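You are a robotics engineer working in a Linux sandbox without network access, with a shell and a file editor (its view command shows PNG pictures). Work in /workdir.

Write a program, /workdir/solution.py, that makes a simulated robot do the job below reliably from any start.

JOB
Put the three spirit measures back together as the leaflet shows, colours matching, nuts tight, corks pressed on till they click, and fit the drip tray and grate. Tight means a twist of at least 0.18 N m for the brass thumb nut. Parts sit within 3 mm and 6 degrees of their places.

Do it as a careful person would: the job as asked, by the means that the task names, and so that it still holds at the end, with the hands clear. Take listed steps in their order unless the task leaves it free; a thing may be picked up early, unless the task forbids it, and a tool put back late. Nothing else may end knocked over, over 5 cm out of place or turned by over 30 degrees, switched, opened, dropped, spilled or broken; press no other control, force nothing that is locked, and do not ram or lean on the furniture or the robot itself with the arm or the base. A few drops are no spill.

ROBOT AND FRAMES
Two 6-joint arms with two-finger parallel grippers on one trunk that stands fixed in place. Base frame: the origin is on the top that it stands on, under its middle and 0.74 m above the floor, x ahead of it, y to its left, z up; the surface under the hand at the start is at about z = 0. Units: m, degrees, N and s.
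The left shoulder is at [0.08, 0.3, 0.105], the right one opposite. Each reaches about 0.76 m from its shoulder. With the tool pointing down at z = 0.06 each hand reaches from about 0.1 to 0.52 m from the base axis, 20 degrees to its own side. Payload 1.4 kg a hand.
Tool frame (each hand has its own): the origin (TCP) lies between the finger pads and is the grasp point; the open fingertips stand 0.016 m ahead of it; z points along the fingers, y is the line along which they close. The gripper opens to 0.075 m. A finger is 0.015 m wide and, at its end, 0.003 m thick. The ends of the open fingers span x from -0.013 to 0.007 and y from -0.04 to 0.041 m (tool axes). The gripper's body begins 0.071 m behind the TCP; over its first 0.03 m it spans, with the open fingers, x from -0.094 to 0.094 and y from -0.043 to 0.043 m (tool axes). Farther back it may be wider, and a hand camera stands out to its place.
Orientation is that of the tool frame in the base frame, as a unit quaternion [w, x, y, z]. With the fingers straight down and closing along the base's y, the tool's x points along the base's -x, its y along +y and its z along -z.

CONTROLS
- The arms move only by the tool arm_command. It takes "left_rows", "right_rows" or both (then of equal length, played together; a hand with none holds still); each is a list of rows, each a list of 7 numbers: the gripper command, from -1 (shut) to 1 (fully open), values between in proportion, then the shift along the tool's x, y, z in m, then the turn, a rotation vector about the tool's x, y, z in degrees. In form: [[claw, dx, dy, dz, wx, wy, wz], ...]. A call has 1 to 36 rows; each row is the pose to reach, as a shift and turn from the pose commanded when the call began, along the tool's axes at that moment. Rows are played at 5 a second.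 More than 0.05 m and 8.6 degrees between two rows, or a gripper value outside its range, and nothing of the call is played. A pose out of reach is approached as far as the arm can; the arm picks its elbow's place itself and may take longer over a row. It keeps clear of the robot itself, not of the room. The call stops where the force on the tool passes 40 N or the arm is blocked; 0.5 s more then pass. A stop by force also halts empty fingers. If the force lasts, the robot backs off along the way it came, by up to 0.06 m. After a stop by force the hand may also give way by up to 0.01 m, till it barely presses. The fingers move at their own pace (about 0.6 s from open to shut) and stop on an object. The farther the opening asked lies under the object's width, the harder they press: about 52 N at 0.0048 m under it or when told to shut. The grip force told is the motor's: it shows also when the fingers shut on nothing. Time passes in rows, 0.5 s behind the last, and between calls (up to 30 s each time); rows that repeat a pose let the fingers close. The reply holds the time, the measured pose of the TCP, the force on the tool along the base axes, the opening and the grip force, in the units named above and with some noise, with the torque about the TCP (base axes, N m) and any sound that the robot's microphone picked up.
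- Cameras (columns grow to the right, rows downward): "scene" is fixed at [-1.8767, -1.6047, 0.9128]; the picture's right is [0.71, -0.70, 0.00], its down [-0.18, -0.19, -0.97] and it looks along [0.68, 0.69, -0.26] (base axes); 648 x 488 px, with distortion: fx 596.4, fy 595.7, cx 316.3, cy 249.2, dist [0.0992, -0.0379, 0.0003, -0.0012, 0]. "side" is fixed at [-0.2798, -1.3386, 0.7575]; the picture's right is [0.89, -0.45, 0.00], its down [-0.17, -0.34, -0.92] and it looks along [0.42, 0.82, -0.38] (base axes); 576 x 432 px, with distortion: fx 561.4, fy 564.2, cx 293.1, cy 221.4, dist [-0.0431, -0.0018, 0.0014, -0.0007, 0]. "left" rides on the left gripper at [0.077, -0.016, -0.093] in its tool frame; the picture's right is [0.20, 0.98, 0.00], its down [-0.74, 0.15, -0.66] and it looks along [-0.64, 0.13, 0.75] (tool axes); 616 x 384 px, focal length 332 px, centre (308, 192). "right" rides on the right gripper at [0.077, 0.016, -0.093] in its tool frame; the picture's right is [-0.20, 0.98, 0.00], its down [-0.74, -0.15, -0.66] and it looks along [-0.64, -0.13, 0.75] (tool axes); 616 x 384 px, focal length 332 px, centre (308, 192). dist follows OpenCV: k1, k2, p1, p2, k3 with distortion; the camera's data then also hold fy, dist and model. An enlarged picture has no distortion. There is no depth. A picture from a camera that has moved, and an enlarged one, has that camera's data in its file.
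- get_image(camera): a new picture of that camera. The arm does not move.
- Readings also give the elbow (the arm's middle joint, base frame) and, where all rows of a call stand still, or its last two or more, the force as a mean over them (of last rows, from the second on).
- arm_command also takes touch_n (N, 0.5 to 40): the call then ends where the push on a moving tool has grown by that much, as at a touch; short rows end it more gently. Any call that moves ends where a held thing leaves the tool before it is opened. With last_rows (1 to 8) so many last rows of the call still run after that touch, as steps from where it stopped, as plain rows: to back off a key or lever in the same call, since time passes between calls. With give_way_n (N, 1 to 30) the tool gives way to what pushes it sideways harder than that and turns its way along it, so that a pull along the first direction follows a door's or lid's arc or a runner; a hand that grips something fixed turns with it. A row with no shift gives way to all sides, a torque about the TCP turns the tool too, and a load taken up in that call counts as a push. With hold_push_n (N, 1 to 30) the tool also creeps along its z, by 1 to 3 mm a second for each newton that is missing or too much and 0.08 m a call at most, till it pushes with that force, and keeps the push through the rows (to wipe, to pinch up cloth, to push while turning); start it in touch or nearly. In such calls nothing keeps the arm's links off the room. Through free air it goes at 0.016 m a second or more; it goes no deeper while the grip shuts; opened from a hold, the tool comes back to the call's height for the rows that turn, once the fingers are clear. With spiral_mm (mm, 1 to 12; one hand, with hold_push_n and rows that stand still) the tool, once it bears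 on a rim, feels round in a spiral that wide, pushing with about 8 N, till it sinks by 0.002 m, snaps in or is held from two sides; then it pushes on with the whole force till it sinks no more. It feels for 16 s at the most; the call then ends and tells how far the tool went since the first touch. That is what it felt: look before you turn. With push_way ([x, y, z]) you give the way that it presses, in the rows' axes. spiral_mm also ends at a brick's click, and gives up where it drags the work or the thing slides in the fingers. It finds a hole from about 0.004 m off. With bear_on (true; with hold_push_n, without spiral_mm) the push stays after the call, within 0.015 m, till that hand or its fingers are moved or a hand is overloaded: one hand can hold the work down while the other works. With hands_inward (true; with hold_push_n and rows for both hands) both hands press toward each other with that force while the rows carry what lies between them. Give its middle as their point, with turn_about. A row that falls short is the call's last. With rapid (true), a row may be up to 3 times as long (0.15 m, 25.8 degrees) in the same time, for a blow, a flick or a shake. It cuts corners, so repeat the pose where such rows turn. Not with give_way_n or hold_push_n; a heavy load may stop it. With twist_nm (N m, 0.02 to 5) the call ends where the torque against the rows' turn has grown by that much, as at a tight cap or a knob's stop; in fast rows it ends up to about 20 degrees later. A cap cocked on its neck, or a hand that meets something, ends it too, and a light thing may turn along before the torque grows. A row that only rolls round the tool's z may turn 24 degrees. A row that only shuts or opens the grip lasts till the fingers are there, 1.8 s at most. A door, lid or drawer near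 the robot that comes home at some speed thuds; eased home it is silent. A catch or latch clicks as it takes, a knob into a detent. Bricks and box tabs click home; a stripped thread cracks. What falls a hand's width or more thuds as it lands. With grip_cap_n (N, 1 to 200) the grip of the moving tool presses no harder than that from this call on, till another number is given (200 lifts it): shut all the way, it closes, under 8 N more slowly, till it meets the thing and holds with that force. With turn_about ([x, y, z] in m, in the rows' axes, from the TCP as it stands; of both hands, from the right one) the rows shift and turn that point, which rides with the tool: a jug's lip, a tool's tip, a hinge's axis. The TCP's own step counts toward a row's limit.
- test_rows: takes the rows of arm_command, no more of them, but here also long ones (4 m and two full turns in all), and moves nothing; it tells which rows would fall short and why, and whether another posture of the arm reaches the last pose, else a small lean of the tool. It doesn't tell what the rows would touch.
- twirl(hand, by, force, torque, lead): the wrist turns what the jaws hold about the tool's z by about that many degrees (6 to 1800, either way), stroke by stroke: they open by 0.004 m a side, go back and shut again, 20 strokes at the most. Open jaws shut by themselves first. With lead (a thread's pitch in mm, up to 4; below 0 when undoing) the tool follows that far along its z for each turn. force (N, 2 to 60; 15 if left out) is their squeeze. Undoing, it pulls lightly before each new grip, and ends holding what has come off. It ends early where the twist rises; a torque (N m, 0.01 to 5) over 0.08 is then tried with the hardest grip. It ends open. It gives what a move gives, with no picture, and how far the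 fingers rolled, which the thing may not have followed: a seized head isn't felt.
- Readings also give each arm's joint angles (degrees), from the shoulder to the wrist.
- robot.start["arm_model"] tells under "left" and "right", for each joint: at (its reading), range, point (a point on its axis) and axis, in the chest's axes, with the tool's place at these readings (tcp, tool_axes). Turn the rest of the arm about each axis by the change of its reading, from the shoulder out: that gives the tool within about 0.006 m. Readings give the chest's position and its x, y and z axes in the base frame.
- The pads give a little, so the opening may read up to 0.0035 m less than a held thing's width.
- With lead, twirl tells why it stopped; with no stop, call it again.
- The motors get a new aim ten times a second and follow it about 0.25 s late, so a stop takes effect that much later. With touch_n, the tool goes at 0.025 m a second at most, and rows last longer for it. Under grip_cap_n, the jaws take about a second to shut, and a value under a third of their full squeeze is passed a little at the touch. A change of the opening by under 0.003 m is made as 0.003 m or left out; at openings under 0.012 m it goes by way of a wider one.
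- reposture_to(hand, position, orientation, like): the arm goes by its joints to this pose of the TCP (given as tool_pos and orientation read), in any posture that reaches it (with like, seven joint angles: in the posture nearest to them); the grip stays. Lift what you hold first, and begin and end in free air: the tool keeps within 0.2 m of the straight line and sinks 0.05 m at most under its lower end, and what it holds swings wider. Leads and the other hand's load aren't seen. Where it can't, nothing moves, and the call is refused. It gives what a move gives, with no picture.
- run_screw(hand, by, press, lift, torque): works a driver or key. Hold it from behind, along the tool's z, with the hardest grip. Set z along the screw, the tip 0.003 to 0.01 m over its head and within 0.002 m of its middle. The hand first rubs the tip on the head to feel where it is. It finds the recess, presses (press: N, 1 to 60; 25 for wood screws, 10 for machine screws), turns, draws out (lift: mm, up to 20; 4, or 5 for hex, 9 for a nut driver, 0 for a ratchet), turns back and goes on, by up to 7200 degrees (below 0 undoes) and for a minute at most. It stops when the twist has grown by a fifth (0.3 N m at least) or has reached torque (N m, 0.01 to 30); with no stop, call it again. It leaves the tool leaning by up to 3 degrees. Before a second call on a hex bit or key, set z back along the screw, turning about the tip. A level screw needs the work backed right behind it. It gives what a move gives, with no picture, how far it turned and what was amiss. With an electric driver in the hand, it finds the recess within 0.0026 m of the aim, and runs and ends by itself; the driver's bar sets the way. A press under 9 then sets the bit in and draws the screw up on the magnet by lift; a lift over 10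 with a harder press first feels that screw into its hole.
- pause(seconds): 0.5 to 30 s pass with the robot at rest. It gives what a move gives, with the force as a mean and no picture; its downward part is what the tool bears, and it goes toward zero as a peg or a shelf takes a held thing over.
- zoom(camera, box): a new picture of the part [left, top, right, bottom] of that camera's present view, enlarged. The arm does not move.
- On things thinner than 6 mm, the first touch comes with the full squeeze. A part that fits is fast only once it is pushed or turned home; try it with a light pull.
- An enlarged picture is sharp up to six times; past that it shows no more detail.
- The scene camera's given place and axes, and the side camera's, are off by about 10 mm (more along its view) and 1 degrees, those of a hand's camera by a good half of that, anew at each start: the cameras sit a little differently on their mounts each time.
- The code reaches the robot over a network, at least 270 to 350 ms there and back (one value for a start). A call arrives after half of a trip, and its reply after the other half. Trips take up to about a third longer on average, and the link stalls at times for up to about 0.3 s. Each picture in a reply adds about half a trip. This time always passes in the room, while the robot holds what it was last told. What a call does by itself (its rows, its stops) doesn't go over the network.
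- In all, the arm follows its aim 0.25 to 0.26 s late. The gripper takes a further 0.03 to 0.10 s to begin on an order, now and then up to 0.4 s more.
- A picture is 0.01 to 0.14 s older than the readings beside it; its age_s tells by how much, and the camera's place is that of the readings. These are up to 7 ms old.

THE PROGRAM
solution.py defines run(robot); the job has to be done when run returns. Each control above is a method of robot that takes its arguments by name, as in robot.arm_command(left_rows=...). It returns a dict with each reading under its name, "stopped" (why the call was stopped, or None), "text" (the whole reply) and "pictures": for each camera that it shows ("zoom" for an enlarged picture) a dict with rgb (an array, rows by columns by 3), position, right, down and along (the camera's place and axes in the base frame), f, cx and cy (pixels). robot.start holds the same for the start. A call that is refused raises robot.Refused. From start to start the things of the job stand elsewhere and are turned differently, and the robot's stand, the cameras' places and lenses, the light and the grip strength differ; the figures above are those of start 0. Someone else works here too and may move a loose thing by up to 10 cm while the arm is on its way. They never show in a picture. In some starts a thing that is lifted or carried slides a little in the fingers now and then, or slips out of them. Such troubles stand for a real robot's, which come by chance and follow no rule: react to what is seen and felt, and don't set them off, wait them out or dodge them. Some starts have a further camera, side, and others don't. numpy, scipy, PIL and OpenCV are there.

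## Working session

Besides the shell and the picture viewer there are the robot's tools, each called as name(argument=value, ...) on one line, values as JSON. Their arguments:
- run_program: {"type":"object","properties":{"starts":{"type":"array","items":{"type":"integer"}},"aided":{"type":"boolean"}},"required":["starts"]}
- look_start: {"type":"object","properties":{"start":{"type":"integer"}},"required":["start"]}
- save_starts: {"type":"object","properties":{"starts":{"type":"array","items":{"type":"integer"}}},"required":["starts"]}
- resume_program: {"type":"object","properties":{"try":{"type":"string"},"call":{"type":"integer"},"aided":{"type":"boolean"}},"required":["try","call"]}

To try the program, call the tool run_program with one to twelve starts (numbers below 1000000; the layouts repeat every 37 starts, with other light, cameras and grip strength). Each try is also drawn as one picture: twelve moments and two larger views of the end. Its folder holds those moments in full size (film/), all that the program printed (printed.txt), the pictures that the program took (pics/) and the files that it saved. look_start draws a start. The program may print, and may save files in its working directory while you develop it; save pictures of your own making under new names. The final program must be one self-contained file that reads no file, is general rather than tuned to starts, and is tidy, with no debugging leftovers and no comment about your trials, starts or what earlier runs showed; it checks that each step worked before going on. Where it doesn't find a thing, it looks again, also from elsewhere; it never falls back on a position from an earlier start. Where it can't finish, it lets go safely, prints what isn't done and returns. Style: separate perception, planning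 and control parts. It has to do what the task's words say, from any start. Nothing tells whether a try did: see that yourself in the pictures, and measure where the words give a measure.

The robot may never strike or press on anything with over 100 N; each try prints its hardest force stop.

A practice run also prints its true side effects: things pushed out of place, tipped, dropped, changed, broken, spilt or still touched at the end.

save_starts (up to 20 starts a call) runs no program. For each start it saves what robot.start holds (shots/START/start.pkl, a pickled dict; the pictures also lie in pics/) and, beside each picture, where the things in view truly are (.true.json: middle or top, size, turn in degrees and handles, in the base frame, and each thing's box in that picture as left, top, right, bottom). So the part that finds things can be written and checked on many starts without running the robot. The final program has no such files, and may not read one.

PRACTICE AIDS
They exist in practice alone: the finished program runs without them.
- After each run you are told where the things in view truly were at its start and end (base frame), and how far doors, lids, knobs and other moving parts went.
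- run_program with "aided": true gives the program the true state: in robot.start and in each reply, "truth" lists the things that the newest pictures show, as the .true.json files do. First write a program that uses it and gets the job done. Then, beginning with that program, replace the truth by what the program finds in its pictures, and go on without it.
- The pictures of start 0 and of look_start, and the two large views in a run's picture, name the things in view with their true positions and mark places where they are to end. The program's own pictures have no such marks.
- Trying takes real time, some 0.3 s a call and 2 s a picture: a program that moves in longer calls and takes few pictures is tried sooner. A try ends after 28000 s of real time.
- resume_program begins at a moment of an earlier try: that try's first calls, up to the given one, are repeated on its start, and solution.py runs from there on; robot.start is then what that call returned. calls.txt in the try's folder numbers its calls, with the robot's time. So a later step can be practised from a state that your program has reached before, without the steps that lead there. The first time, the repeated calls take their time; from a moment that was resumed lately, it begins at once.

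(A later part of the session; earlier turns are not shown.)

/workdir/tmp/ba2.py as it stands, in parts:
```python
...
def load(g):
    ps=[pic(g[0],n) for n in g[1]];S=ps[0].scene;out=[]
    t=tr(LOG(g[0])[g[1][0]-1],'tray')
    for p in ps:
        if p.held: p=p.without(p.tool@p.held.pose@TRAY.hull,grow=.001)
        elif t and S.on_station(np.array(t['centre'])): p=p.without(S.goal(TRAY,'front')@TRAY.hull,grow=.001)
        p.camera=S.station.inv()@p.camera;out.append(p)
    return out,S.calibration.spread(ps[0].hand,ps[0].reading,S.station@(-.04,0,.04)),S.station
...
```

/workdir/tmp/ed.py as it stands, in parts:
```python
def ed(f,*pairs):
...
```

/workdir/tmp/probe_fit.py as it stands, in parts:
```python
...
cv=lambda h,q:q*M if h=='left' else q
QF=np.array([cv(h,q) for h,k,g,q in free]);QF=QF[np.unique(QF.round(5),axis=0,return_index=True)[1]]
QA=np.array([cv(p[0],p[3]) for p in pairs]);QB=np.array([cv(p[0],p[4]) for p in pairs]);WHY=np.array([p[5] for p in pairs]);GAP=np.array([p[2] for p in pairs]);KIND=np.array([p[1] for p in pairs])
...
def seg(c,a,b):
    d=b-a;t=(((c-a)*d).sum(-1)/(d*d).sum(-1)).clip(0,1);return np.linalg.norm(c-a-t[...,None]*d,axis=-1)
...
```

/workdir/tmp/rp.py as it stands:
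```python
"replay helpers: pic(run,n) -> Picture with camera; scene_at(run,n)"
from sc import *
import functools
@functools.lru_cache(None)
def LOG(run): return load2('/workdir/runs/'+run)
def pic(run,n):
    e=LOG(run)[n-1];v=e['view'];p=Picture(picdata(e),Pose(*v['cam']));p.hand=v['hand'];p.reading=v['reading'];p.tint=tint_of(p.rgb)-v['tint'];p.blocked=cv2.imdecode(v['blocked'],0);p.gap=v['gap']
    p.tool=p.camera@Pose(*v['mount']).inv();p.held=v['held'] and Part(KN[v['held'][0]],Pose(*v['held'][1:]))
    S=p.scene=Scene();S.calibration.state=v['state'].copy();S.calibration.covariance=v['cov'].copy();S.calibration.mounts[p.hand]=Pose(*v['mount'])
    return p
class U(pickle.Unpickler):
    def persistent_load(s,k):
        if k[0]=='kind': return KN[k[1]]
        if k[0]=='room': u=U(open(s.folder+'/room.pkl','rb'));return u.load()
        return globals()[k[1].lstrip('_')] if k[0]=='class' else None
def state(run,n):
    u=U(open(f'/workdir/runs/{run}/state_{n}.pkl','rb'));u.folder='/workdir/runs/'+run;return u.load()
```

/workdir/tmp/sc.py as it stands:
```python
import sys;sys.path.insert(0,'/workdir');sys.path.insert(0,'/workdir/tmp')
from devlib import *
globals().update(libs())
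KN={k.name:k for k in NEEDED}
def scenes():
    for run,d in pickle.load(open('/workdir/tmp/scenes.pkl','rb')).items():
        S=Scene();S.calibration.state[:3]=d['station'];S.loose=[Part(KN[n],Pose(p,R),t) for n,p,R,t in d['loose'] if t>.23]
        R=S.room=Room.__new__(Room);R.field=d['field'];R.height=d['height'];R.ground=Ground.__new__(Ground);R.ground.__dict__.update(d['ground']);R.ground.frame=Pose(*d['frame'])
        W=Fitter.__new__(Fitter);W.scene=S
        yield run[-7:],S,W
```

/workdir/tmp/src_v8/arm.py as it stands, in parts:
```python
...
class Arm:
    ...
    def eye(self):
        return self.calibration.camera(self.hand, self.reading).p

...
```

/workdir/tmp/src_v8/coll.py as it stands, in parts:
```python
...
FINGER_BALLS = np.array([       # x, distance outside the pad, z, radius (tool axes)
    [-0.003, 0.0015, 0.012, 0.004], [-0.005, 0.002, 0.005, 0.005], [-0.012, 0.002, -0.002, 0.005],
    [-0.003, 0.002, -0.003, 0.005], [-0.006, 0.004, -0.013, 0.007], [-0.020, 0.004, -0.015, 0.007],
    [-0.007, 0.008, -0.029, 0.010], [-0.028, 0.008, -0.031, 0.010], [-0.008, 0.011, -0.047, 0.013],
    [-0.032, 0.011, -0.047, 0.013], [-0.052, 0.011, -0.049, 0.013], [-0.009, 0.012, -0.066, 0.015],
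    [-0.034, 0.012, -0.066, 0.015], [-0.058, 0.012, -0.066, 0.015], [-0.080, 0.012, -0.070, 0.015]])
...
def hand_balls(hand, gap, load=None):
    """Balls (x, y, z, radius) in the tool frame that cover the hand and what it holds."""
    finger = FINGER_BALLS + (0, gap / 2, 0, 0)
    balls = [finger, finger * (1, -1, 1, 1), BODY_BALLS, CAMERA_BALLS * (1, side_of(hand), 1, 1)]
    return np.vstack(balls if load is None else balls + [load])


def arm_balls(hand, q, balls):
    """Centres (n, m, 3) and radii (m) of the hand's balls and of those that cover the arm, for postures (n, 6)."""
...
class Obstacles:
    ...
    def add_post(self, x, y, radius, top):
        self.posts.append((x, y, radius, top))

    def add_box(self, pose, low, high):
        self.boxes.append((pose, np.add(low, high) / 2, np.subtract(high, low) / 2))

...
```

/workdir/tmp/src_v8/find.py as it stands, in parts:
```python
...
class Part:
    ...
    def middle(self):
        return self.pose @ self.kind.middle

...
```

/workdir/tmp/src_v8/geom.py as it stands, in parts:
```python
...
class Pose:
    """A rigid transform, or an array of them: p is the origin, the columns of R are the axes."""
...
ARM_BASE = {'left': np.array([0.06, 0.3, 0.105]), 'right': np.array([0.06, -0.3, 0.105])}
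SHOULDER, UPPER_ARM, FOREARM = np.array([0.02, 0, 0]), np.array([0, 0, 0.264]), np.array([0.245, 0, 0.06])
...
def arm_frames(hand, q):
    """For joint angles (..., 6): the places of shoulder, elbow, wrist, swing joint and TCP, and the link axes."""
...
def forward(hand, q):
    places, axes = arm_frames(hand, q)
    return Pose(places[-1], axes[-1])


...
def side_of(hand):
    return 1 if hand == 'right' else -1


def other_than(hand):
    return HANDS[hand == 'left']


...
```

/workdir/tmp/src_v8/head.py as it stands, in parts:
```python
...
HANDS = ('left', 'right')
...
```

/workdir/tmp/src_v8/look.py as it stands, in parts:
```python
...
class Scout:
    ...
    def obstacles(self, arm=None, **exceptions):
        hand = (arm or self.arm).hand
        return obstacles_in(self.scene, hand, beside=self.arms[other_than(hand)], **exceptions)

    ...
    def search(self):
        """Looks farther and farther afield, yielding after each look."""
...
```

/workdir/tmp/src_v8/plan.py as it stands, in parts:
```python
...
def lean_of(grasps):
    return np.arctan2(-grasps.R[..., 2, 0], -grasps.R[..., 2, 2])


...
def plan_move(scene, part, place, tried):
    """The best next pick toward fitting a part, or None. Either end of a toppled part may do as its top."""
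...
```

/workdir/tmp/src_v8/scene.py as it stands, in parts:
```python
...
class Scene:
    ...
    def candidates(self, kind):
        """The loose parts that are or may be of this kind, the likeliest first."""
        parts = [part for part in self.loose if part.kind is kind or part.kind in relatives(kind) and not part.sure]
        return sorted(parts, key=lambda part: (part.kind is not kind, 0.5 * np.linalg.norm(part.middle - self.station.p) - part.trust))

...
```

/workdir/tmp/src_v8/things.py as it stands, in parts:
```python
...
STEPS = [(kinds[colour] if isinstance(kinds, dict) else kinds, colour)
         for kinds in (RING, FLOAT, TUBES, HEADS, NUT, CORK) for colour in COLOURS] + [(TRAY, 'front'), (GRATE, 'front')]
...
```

View /workdir/tmp/m.png

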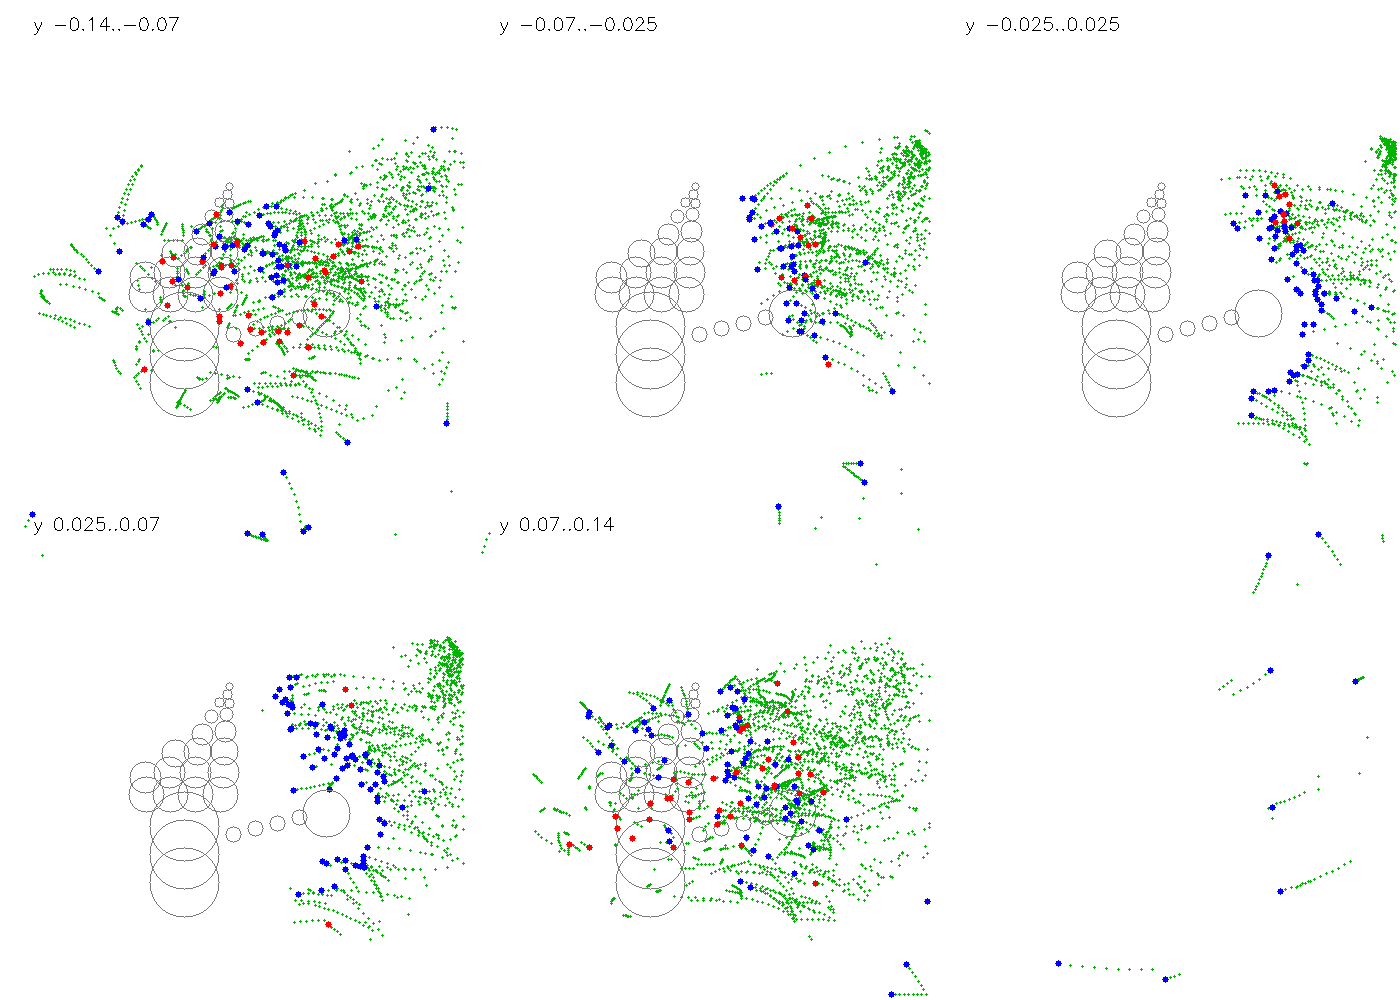

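```bash
cd /workdir/tmp; cat > p3.py <<'E'
from probe_fit import *
from scipy.optimize import least_squares
b=hand_balls('right',.075);n=len(FINGER_BALLS)
grp=np.array([0]*6+[1]*9+[0]*6+[1]*9+[2]*12+[3]*3+[4]*4+[5]+[6]*4+[7]*5+[8]*3)
po,ao=arm_frames('left',qo)
def prep(q):
    c,r=arm_balls('right',q,b);pl,ax=arm_frames('right',q)
    return dict(c=c.astype('f4'),r=r,up=((c-pl[0][:,None])@ax[1]).astype('f4'),yaw=((c-ARM_BASE['right'])@ax[0]).astype('f4'),oup=((c-po[0])@ao[1]).astype('f4'),oyaw=((c-ARM_BASE['left'])@ao[0]).astype('f4'),ofore=((c-po[1])@ao[2]).astype('f4'),q=q)
def box(p,lo,hi):
    o=np.maximum(np.float32(lo)-p,p-np.float32(hi));return np.sqrt((o.clip(0)**2).sum(-1))+o.max(-1).clip(None,0)
X0=dict(bx0=-.036,bx1=.036,by=.1,bz=.04,br=.01, cr=.045,cz=.07, sy=.02,sr=.045,ux=.0,uy=0.005,ur=.035, fr=.046,fz=.042,nr=.03,pr=.02,ps=-.37,p0=0.,g0=0,g2=0,g3=0,g4=0,g5=0,g7=0,g8=0,om=0.0,sx=0.)
def terms(D,x):
    c=D['c'];r=D['r']+np.array([x['g0'],0,x['g2'],x['g3'],x['g4'],x['g5'],0,x['g7'],x['g8']])[grp];r=r.astype('f4');T={}
    for nm,h,sl in (('','right',np.r_[0:50,59:62]),('o','left',slice(None))):
        rel=c[:,sl]-np.float32(ARM_BASE[h]*(1,1,0));m=x['om']*(nm=='o')
        T[nm+'plate']=(box(rel,(x['bx0'],-x['by'],-1),(x['bx1'],x['by'],x['bz']))-x['br']-r[sl]).min(1)
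        T[nm+'col']=(box(rel,(0,0,-1),(0,0,x['cz']))-x['cr']-r[sl]).min(1)
        u=D[nm+'up'][:,sl]
        T[nm+'sh']=(box(D[nm+'yaw'][:,sl],(.02+x['sx'],-x['sy'],0),(.02+x['sx'],x['sy'],0))-x['sr']-m-r[sl]).min(1)
        T[nm+'up']=(box(u,(-x['ux'],-x['uy'],0),(x['ux'],x['uy'],.264))-x['ur']-m-r[sl]).min(1)
    out=np.hypot(c[...,0],c[...,1])-x['fr'];up=c[...,2]-x['fz']
    T['foot']=(np.hypot(out.clip(0),up.clip(0))+np.maximum(out,up).clip(None,0)-r).min(1)
    T['neck']=(box(c,(0,0,0),(0,0,.1))-x['nr']-r).min(1)
    T['pole']=(seg(c,np.float32([x['p0'],0,.1]),np.float32([x['p0']+x['ps']*.45,0,.55]))-x['pr']-r).min(1)
    T['head']=(np.linalg.norm(c-np.float32([-.13,0,.63]),axis=-1)-.1-r).min(1)
    T['ofore']=(box(D['ofore'],(0,0,0.06),(.245,0,.06))-.036-r).min(1)
    return T
dist=lambda D,x:np.min(list(terms(D,x).values()),axis=0)
low=forward('right',QB).p[:,2]>0.0
QM=((QA+QB)/2)[low];DB=prep(QM);DF=prep(QF);d=dist(DF,X0);DF=prep(QF[(d<.012)&(forward('right',QF).p[:,2]>0)][::2]);print(len(DF['q']))
if __name__=='__main__':
  ks=list(X0);v0=np.array([X0[k] for k in ks],float)
  def res(v):
    x=dict(zip(ks,v));return np.r_[dist(DB,x),dist(DF,x).clip(None,0),0.03*(v-v0)]*1000
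  def jac(v):
    r0=res(v);return np.array([(res(v+np.eye(len(v))[i]*4e-4)-r0)/4e-4 for i in range(len(v))]).T
  s=least_squares(res,v0,jac,loss='soft_l1',f_scale=2,max_nfev=25);x=dict(zip(ks,s.x));pickle.dump(x,open('px.pkl','wb'))
  print({k:round(v*1000,1) for k,v in x.items()})
  T=terms(DB,x);S=np.array(list(T.values()));m=S.min(0)*1000
  print(np.percentile(m,[1,5,25,50,75,90,95,99]).round(1),np.percentile(dist(DF,x)*1000,[0,1,5]))
  for i,k in enumerate(T): v=m[S.argmin(0)==i];len(v) and print(k,len(v),np.percentile(v,[0,5,25,50,75,95,100]).round())
E
time python3 p3.py
```

```text
1658
{'bx0': np.float64(-46.4), 'bx1': np.float64(49.0), 'by': np.float64(122.5), 'bz': np.float64(80.8), 'br': np.float64(-19.7), 'cr': np.float64(41.5), 'cz': np.float64(70.0), 'sy': np.float64(-1.6), 'sr': np.float64(55.4), 'ux': np.float64(-2.9), 'uy': np.float64(2.8), 'ur': np.float64(40.6), 'fr': np.float64(51.2), 'fz': np.float64(58.1), 'nr': np.float64(26.3), 'pr': np.float64(20.0), 'ps': np.float64(-362.2), 'p0': np.float64(-0.4), 'g0': np.float64(-1.5), 'g2': np.float64(-6.8), 'g3': np.float64(-2.4), 'g4': np.float64(-4.5), 'g5': np.float64(-9.6), 'g7': np.float64(9.2), 'g8': np.float64(-6.5), 'om': np.float64(-0.4), 'sx': np.float64(-5.4)}
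[-15.6  -7.9  -2.4   0.8   4.8   9.4  13.3  36.9] [-36.8336 -18.0096  -4.2824]
plate 137 [-27. -15.  -2.   1.   5.  12.  24.]
col 4 [-15. -13.  -6.  -0.   3.   6.   6.]
sh 193 [-9. -6. -2.  0.  3.  9. 17.]
up 46 [-8. -3. -2.  1.  6. 10. 14.]
oplate 49 [-12.  -7.  -1.   4.   8.  14.  27.]
ocol 3 [-11. -10.  -5.   1.   3.   5.   6.]
osh 59 [-12.  -6.  -2.   1.   5.   9.  14.]
oup 90 [-12. -10.  -4.   1.   8.  37.  53.]
foot 71 [-16.  -7.  -3.   0.   4.  10.  34.]
neck 48 [-14.  -8.  -3.   1.   5.  11.  21.]
pole 137 [-17.  -7.  -2.   0.   4.  11.  23.]
head 10 [-21. -18.  -7.  -4.   2.   8.  12.]
ofore 12 [ 1.  2. 11. 30. 43. 63. 72.]
real	0m47.637s
user	0m48.796s
sys	0m0.152s
```

```bash
cd /workdir/tmp; cat > p4.py <<'E'
from probe_fit import *
import glob
rows=[]
for f in sorted(glob.glob('../runs/03[35]_start*/log.pkl')):
    L=pickle.load(open(f,'rb'))['log']
    for n,e in enumerate(L):
        if e['name']!='arm_command' or 'out' not in e: continue
        o=e['out'];h='left' if 'left_rows' in e['args'] else 'right'
        def rd(h):
            y,s,_,el,p,sw,r=np.radians(o[h+'_joint angles']);sd=side_of(h);return np.array([sd*y,s,el-np.pi/2,p,sd*(np.pi/2-sw),sd*r])
        w='body' if "robot's body" in o['text'] else 'other' if 'other arm' in o['text'] else 'joint' if 'out of reach' in o['text'] else ''
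        rows.append((f[8:19],n+1,h,rd(h),rd(other_than(h)),o[h+'_finger_gap'],w))
pickle.dump(rows,open('logged.pkl','wb'));print(len(rows),collections.Counter(r[-1] for r in rows))
E
python3 p4.py; cat > p5.py <<'E'
import p3
from p3 import *
x=pickle.load(open('px.pkl','rb'));R=pickle.load(open('logged.pkl','rb'))
out=[]
gaps=np.array([round(r[5]/.01)*.01 for r in R]);Q=np.array([cv(r[2],r[3]) for r in R]);W=np.array([r[6] for r in R])
d=np.zeros(len(R));nm=np.zeros(len(R),object)
for g in np.unique(gaps):
    p3.b=hand_balls('right',g);i=np.flatnonzero(gaps==g);T=terms(prep(Q[i]),x);S=np.array(list(T.values()));d[i]=S.min(0);nm[i]=np.array(list(T))[S.argmin(0)]
seen=set()
for i in np.flatnonzero((W=='body')|(W=='other')|(d<0.001)):
    k=(R[i][0],R[i][1]//40,W[i])
    if k not in seen: seen.add(k);print(R[i][:3],W[i],round(R[i][5],3),nm[i],round(d[i]*1000,1),forward('right',Q[i]).p.round(3))
p3.b=hand_balls('right',.075)
o=pickle.load(open('../runs/026_start0/out.pkl','rb'));v=[];fr=[]
for qs,t in o:
    m=re.search(r"\(row (\d+): the arm would meet",t)
    if m: k=int(m.group(1))-1;v.append((qs[k]+qs[k-1])/2)
T=terms(prep(np.array(v)),x);S=np.array(list(T.values()));print('e9',np.percentile(S.min(0)*1000,[0,5,25,50,75,95,100]),collections.Counter(np.array(list(T))[S.argmin(0)]))
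v=np.array(v);print(np.degrees(v[S.min(0)>.015][:20]).round())
E
python3 p5.py
```

```text
17878 Counter({'': 17793, 'body': 62, 'joint': 19, 'other': 4})
1658
('033_start45', 112, 'right') body 0.06 plate 3.7 [ 0.06  -0.149  0.039]
('033_start48', 153, 'right') body 0.042 oplate 2.3 [0.09  0.173 0.024]
('033_start48', 160, 'right') body 0.042 oplate 2.3 [0.09  0.173 0.024]
('033_start49', 781, 'right') body 0.043 plate 10.4 [ 0.052 -0.438  0.07 ]
('033_start49', 794, 'right')  0.043 plate 0.5 [ 0.087 -0.429  0.024]
('033_start54', 1097, 'left') other 0.039 osh 7.7 [0.124 0.244 0.126]
('035_start20', 1021, 'left')  0.043 pole -2.7 [-0.096  0.004  0.088]
('035_start20', 1034, 'left') body 0.025 pole 2.7 [-0.086  0.003  0.038]
('035_start20', 1041, 'left') body 0.025 pole -2.8 [-0.098  0.01   0.083]
('035_start21', 747, 'right') body 0.075 plate 11.0 [ 0.08  -0.45   0.071]
('035_start21', 761, 'right') body 0.075 plate 10.6 [ 0.074 -0.45   0.071]
('035_start24', 590, 'right') body 0.059 plate 9.3 [ 0.116 -0.419  0.06 ]
('035_start24', 688, 'right') body 0.059 plate 12.9 [ 0.1   -0.433  0.072]
('035_start25', 178, 'left') body 0.037 plate 16.6 [ 0.017 -0.177  0.05 ]
('035_start25', 282, 'left') body 0.037 plate 17.9 [ 0.015 -0.185  0.072]
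('035_start25', 324, 'left') body 0.037 plate 15.0 [ 0.018 -0.185  0.073]
('035_start25', 365, 'left') body 0.037 plate 16.9 [ 0.016 -0.187  0.073]
('035_start25', 406, 'left') body 0.037 plate 13.1 [ 0.025 -0.183  0.075]
('035_start30', 585, 'right') body 0.043 foot 7.7 [ 0.077 -0.023  0.041]
('035_start30', 613, 'right') body 0.043 foot 5.9 [ 0.076 -0.022  0.034]
('035_start31', 792, 'left') other 0.043 osh 10.0 [0.151 0.241 0.047]
('035_start31', 806, 'left') other 0.043 osh 16.0 [0.166 0.27  0.037]
e9 [-8.5279 -5.3482 -1.5604  2.3068  5.0602  7.7491 16.8773] Counter({np.str_('sh'): 200, np.str_('up'): 74, np.str_('plate'): 43, np.str_('col'): 1})
[[ -40.   -3.   57.   57.   12. -101.]]
```

```bash
cd /workdir/tmp; cat ed.py; cat a.py; ls ../runs/035_start20 | head -30; ls -d ../runs/033* | tr '\n' ' '; ls ../shots; grep -n "^def libs" -A12 ../devlib.py; sed -n 1,223p ../src/things.py | grep -n "def grasp_at" -A45
```

```text
def ed(f,*pairs):
    p='/workdir/src/'+f+'.py';s=open(p).read()
    for a,b in zip(pairs[::2],pairs[1::2]):
        if '…' in a:
            h,t=a.split('…');assert s.count(h)==1,(f,h,s.count(h));i=s.index(h);j=s.index(t,i+len(h)) if t else len(s);s=s[:i]+b+s[j:]
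        else:
            assert s.count(a)==1,(f,a,s.count(a));s=s.replace(a,b)
    open(p,'w').write(s)
from sc import *
import time
only=sys.argv[1:]
for run,S,W in scenes():
    out=[];t0=time.time()
    for kind,c in [(k,c) for k in (RING,FLOAT,TUBES,HEADS,NUT,CORK) for c in COLOURS]+[(TRAY,'front'),(GRATE,'front')]:
        kind=kind[c] if isinstance(kind,dict) else kind
        ps=sorted([p for p in S.loose if p.kind is kind],key=lambda p:np.linalg.norm(p.middle-S.station.p))
        if ps:
            if not only or kind.name.split()[-1] in only:
                m=plan_move(S,ps[0],c,{h:[] for h in HANDS})
                out.append(kind.name.split()[-1]+(':NONE%s'%ps[0].middle[:2].round(2) if m is None else ':%s%.1f/%d%s'%(m.hand[0],m.cost,round(np.degrees(lean_of(m.grasp))),'R' if m.relay else '')))
            S.loose.remove(ps[0])
        S.fitted.append((kind,c))
    print(run,S.calibration.state[:3].round(2),'%.0fs'%(time.time()-t0),' '.join(out))
calls.txt
film
film.png
log.pkl
notes.txt
pics
printed.txt
room.pkl
solution.py
state_129.pkl
state_161.pkl
state_219.pkl
state_266.pkl
state_301.pkl
state_338.pkl
state_376.pkl
state_424.pkl
state_469.pkl
state_517.pkl
state_582.pkl
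state_626.pkl
state_670.pkl
state_852.pkl
state_984.pkl
../runs/033_start45 ../runs/033_start47 ../runs/033_start48 ../runs/033_start49 ../runs/033_start50 ../runs/033_start51 ../runs/033_start52 ../runs/033_start53 ../runs/033_start54 ../runs/033_start55 0
1
10
11
12
13
14
15
16
17
18
19
2
3
4
5
6
7
8
9
44:def libs(names='head geom track things calib find scene coll plan arm look work'):
45-    ns={'note':lambda *a:None,'keep':lambda *a:None,'truth_of':lambda a:0}
46-    for f in names.split(): exec(compile(open(f'/workdir/src/{f}.py').read(),f'/workdir/src/{f}.py','exec'),ns)
47-    return ns
118:def grasp_at(point, heading, lean, floor, depth=0.009):
119-    """The tool with the given point between its pads, raised where its tips would reach below 'floor'."""
120-    tool = Pose(point, tool_axes(heading, lean)) @ Pose((0.003, 0, -depth))
121-    return tool.raised(max(0.0, floor - (tool @ FINGER_TIP)[:, 2].min()))
122-
123-
124-def round_kind(name, colour, profile, rings, squeeze, hold, floor, depth=0.009, reversible=True, more_grasps=()):
125-    radius, height = np.max(profile, axis=0)
126-    grasps = [grasp_at((0, 0, hold), 0, lean, floor, depth) for lean in LEANS] + list(more_grasps)
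127-    turned_over = Pose((0, 0, height), about(1, np.pi))
128-    spins = [Pose(R=about(2, spin)) for spin in np.radians(np.arange(0, 360, 10))]
129-    rests = [Pose(), Pose((-height / 2, 0, radius), about(1, np.pi / 2))] + [turned_over] * (not reversible)
130-    return Kind(name, colour, Shape().turned(profile, rings), (radius, radius), height, 2 * radius, squeeze, grasps,
131-                spins, rests)
132-
133-
134-def drum_kind(name, colour, radius, height, chamfer, hole, squeeze, floor):
135-    low, high = chamfer, height - chamfer
136-    rings = [(radius, low, 1), (radius, high, 1), (radius - chamfer, height, 0.4), (radius - chamfer, 0, 0.4),
137-             (hole, height, 1), (hole, 0, 1)]
138-    profile = [(radius - chamfer, 0), (radius, low), (radius, high), (radius - chamfer, height)]
139-    return round_kind(name, colour, profile, rings, squeeze, height / 2, floor)
140-
141-
142-def tube_kind(colour, height):
143-    radius = 0.01955
144-    rings = [(radius, z, weight) for edge, weight in ((0, 0.3), (BAND[0], 1), (BAND[1], 1)) for z in (edge, height - edge)]
145-    return round_kind(colour + ' tube', colour, [(radius, 0), (radius, height)], rings, 20, height - 0.028, 0.01, depth=0.005)
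146-
147-
148-def head_kind(colour):
149-    profile = [(0.015, 0), (0.015, 0.002), (0.0152, 0.004), (0.0152, 0.0075), (0.02145, 0.0075), (0.02145, 0.0194), (0.0209, 0.02)]
150-    rings = [(0.02145, 0.0075, 1), (0.02145, 0.0194, 1), (0.0209, 0.02, 0.4), (0.00555, 0.02, 1), (0.0145, 0, 0.3)]
151-    return round_kind(colour + ' head', colour, profile, rings, 30, 0.0135, 0.005, reversible=False)
152-
153-
154-def cork_kind():
155-    profile = [(0.0112, 0), (0.01155, 0.0174), (0.0089, 0.0298)]
156-    rings = [(0.0112, 0, 1), (0.01155, 0.0174, 0.5), (0.0089, 0.0298, 1), (0.0042, 0, 1), (0.0028, 0.0298, 1)]
157-    by_ends = [Pose((0, 0, 0.0149), about(0, turn)) @ Pose((0.003, 0, -0.009)) for turn in (np.pi / 2, -np.pi / 2)]
158-    return round_kind('cork', 'tan', profile, rings, 200, 0.011, 0.002, reversible=False, more_grasps=by_ends)
159-
160-
161-def long_kind(name, shape, half_size, height, holds, floor):
162-    """Each hold is a point near one end and the heading of the thin wall that is pinched there; the other end has its like."""
163-    grasps = [grasp_at(np.multiply(point, (1, end, 1)), heading + turn, lean, floor) for point, heading in holds
```

```bash
cd /workdir/tmp; python3 - <<'E'
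from ed import ed
ed('coll',
"[0.085, 0.018, -0.103, 0.022]])","[0.085, 0.018, -0.103, 0.018]])",
"TRUNK_POSTS = …\n\ndef hand_balls",'''TRUNK_POSTS = [(0.0, 0.0, 0.051, 0.058), (0.0, 0.0, 0.03, 0.12)]        # x, y, radius, top
TRUNK_BALLS = np.array([[-0.365 * z, 0.0, 0.1 + z, 0.025] for z in np.arange(0, 0.45, 0.02)] + [[-0.13, 0.0, 0.63, 0.1]])
BASE_LOW, BASE_HIGH = (-0.031, -0.104, -0.15), (0.031, 0.104, -0.04)        # of an arm's foot, from ARM_BASE
SHOULDER_RADIUS, ARM_RADIUS = 0.054, 0.041
''',
"def own_clearance…\n\nclass Obstacles",'''def own_clearance(hand, q, centres, radii):
    """The least gap between the hand's balls and the arm's own shoulder and upper arm."""
    places, axes = arm_frames(hand, q)
    along, rel = axes[1][:, None, :, 2], centres - places[0][:, None]
    upper = np.linalg.norm(rel - along * (rel * along).sum(-1, keepdims=True).clip(0, UPPER_ARM[2]), axis=-1)
    return (np.minimum(upper - ARM_RADIUS, np.linalg.norm(rel, axis=-1) - SHOULDER_RADIUS) - radii).min(1)
''',
"[], TRUNK_BALLS\n","[], TRUNK_BALLS\n        for base in ARM_BASE.values():\n            self.add_box(Pose(base), BASE_LOW, BASE_HIGH)\n",
"    links = [(shoulder + (elbow - shoulder) * t, 0.04) for t in (0.4, 0.6, 0.8, 1.0)]","    links = [(shoulder + (elbow - shoulder) * t, 0.04) for t in (0.4, 0.6, 0.8, 1.0)]")
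ed('plan',"""    obstacles.balls = np.vstack([obstacles.balls, np.c_[centres[0], radii + 0.032]])
    obstacles.add_post(*ARM_BASE[other][:2], 0.05, 0.15)
""","""    shoulder = np.r_[arm_frames(other, posture)[0][0], SHOULDER_RADIUS + 0.008]
    obstacles.balls = np.vstack([obstacles.balls, np.c_[centres[0], radii + 0.028], shoulder])
""")
E
cat > allsc.py <<'E'
from rp import *
import glob,re
def allscenes():
    for run,S,W in scenes(): yield int(re.search(r'(\d+)$',run).group(1))%37,S
    for d in sorted(glob.glob('/workdir/runs/03[3579]_start*')):
        st=sorted(int(re.search(r'state_(\d+)',f).group(1)) for f in glob.glob(d+'/state_*.pkl'))
        if st:
            S=state(d.split('/')[-1],st[0]).scene;S.loose=[p for p in S.loose if p.trust>.23];yield int(d.split('start')[1])%37,S
E
cat > a2.py <<'E'
from allsc import *
import time
part=int(sys.argv[1]);only=[int(x) for x in sys.argv[2:]]
for i,(n,S) in enumerate(allscenes()):
    if (part<2 and i%2!=part) or only and n not in only: continue
    out=[];t0=time.time()
    for kind,c in STEPS:
        ps=S.candidates(kind);ps=[p for p in ps if p.kind is kind]
        if ps:
            m=plan_move(S,ps[0],c,{h:[] for h in HANDS})
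            if m is None or m.cost>8+2*(not kind.round): out.append(kind.name.split()[-1]+str(ps[0].middle[:2].round(2))+(':NONE' if m is None else ':%s%.1f/%d%s'%(m.hand[0],m.cost,round(np.degrees(lean_of(m.grasp))),'R' if m.relay else '')))
            S.loose.remove(ps[0])
        else: out.append('no '+kind.name)
        S.fitted.append((kind,c))
    print(n,S.calibration.state[:3].round(2),'%.0fs'%(time.time()-t0),' '.join(out),flush=True)
E
export OMP_NUM_THREADS=1 OPENBLAS_NUM_THREADS=1; (timeout 550 python3 a2.py 0 > o0.txt 2>&1 &  timeout 550 python3 a2.py 1 > o1.txt 2>&1; wait); cat o0.txt o1.txt | sort -n
```

```text
0 [ 0.34 -0.15  0.  ] 13s 
1 [ 0.35 -0.15 -0.01] 10s no cork
2 [ 0.36 -0.14  0.02] 9s no nut tray[0.62 0.07]:NONE
3 [ 0.36 -0.14  0.8 ] 20s no float
4 [ 0.35  0.14 -0.  ] 7s no ring no ring
5 [0.35 0.15 0.01] 7s 
7 [0.29 0.1  0.  ] 10s no float no green tube
8 [ 0.35 -0.15 -0.01] 6s 
9 [ 0.35  0.14 -0.02] 21s no yellow tube
10 [ 0.34 -0.16 -0.02] 19s 
11 [ 0.29 -0.1   0.  ] 10s 
12 [ 0.35 -0.05  0.  ] 7s no nut
13 [0.35 0.15 0.01] 12s no float
14 [ 0.34 -0.05  0.  ] 19s no float
15 [ 0.35 -0.05  0.01] 13s 
16 [ 0.35  0.14 -0.02] 5s no tray
17 [ 0.35 -0.04  0.03] 10s no grate
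18 [ 0.37 -0.15  0.  ] 14s 
20 [ 0.36  0.07 -0.8 ] 13s 
21 [ 0.35 -0.07 -0.05] 8s no tray
22 [ 0.34 -0.11 -0.04] 16s 
23 [ 0.35 -0.04  0.01] 6s no cork
24 [ 0.34 -0.26 -0.03] 15s no nut grate[ 0.32 -0.75]:NONE
25 [ 0.35 -0.08  0.77] 7s float[0.03 0.18]:r12.6/40 no nut cork[0.31 0.05]:NONE
26 [ 0.35  0.05 -0.01] 15s float[0.13 0.29]:NONE
27 [0.34 0.04 0.  ] 5s grate[ 0.46 -0.15]:NONE
28 [ 0.35 -0.06 -0.03] 12s 
30 [ 0.24 -0.06 -0.03] 12s nut[-0.03 -0.32]:NONE cork[ 0.13 -0.27]:NONE
31 [ 0.36 -0.15  0.02] 12s no yellow head
```

save_starts(starts=[20,21,24,25,26,27,28,29,30])

```text
shots/20: start.pkl, pics/000_scene.true.json, pics/000_right.true.json, pics/000_left.true.json, pics/000_side.true.json
shots/21: start.pkl, pics/000_scene.true.json, pics/000_right.true.json, pics/000_left.true.json, pics/000_side.true.json
shots/24: start.pkl, pics/000_scene.true.json, pics/000_right.true.json, pics/000_left.true.json, pics/000_side.true.json
shots/25: start.pkl, pics/000_scene.true.json, pics/000_right.true.json, pics/000_left.true.json, pics/000_side.true.json
shots/26: start.pkl, pics/000_scene.true.json, pics/000_right.true.json, pics/000_left.true.json, pics/000_side.true.json
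shots/27: start.pkl, pics/000_scene.true.json, pics/000_right.true.json, pics/000_left.true.json, pics/000_side.true.json
shots/28: start.pkl, pics/000_scene.true.json, pics/000_right.true.json, pics/000_left.true.json, pics/000_side.true.json
shots/29: start.pkl, pics/000_scene.true.json, pics/000_right.true.json, pics/000_left.true.json, pics/000_side.true.json
shots/30: start.pkl, pics/000_scene.true.json, pics/000_right.true.json, pics/000_left.true.json, pics/000_side.true.json
```

```bash
cd /workdir/tmp; cat > tr.py <<'E'
import json,glob,sys,numpy as np
def truth(n):
    out=[]
    for f in glob.glob(f'/workdir/shots/{n}/pics/*.true.json'):
        d=json.load(open(f));d=d if isinstance(d,list) else d.get('things',d)
        for t in d:
            c=t.get('centre') or t.get('middle') or t.get('top')
            if not any(o[0]==t['name'] and np.linalg.norm(np.subtract(o[1],c))<.005 for o in out): out.append((t['name'],c,t.get('yaw')))
    return out
if __name__=='__main__':
  for n in sys.argv[1:]:
    print(n,'; '.join('%s %.3f %.3f%s'%(a.split()[-1][:5],*c[:2],' y%d'%y if 'drip' in a else '') for a,c,y in sorted(truth(n),key=lambda t:t[0].split()[-1])))
E
python3 tr.py 2 24 25 26 27 30 29
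```

```text
2 cork 0.347 -0.510; float 0.512 0.235; float 0.137 0.107; grate 0.435 -0.478 y-99; head 0.255 -0.342; head 0.500 -0.150; head 0.117 -0.490; nut 0.282 -0.417; nut 0.426 -0.169; ring 0.439 0.233; ring 0.154 0.044; ring 0.264 0.055; tray 0.611 0.056 y179; tube 0.176 -0.138; tube 0.341 0.092; tube 0.351 0.158
24 cork 0.464 -0.565; float 0.196 -0.187; float 0.413 -0.102; grate 0.342 -0.733 y-147; head 0.251 -0.502; head 0.161 -0.252; head 0.122 -0.399; nut 0.418 -0.407; nut 0.041 -0.468; ring 0.503 -0.237; ring 0.214 -0.003; ring 0.255 0.219; tray 0.547 0.032 y-84; tube 0.409 -0.020; tube 0.168 0.091; tube 0.407 -0.355
25 cork 0.242 -0.176; cork 0.421 -0.502; grate 0.586 -0.201 y-50; head 0.651 -0.398; head 0.603 -0.469; leafl 0.791 -0.096; nut 0.501 -0.352; nut 0.587 -0.096; nut 0.439 -0.254; ring 0.255 -0.248; ring 0.150 0.225; tray 0.299 0.296 y-69; tube 0.376 0.080; tube 0.144 0.039
26 cork 0.574 0.007; cork 0.443 -0.059; float 0.277 0.271; float 0.481 0.000; float 0.129 0.288; grate 0.424 -0.243 y-85; head 0.199 -0.030; nut 0.119 -0.134; nut 0.230 -0.352; ring 0.499 0.203; ring 0.341 0.271; ring 0.430 0.431; tray 0.521 0.398 y-88; tube 0.218 0.193; tube 0.438 0.286; tube 0.256 0.387
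27 cork 0.321 -0.262; float 0.585 0.330; float 0.431 0.153; float 0.536 0.285; grate 0.462 -0.148 y96; head 0.119 -0.130; head 0.235 -0.413; head 0.316 -0.152; nut 0.224 -0.282; ring 0.382 0.431; ring 0.197 0.207; ring 0.222 0.357; tray 0.560 0.146 y55; tube 0.287 0.458; tube 0.312 0.314; tube 0.476 0.368
30 cork 0.133 -0.257; cork -0.022 -0.158; float 0.164 0.183; grate 0.348 -0.349 y-88; head 0.274 -0.264; head 0.358 -0.105; head 0.100 -0.108; nut 0.039 -0.431; nut 0.083 -0.024; ring 0.379 0.083; ring 0.030 0.160; ring 0.225 0.433; tray 0.384 0.285 y92; tube 0.485 0.151; tube 0.100 0.127; tube 0.254 0.361
29 cork 0.467 0.068; float 0.154 0.327; float 0.227 0.568; float 0.336 0.322; grate 0.456 -0.163 y87; head 0.080 -0.129; head 0.170 -0.098; head 0.535 0.122; nut 0.384 -0.224; ring 0.204 0.412; ring 0.329 0.444; ring 0.319 0.571; tray 0.487 0.509 y7; tube 0.519 0.418; tube 0.486 0.208; tube 0.128 0.448
```

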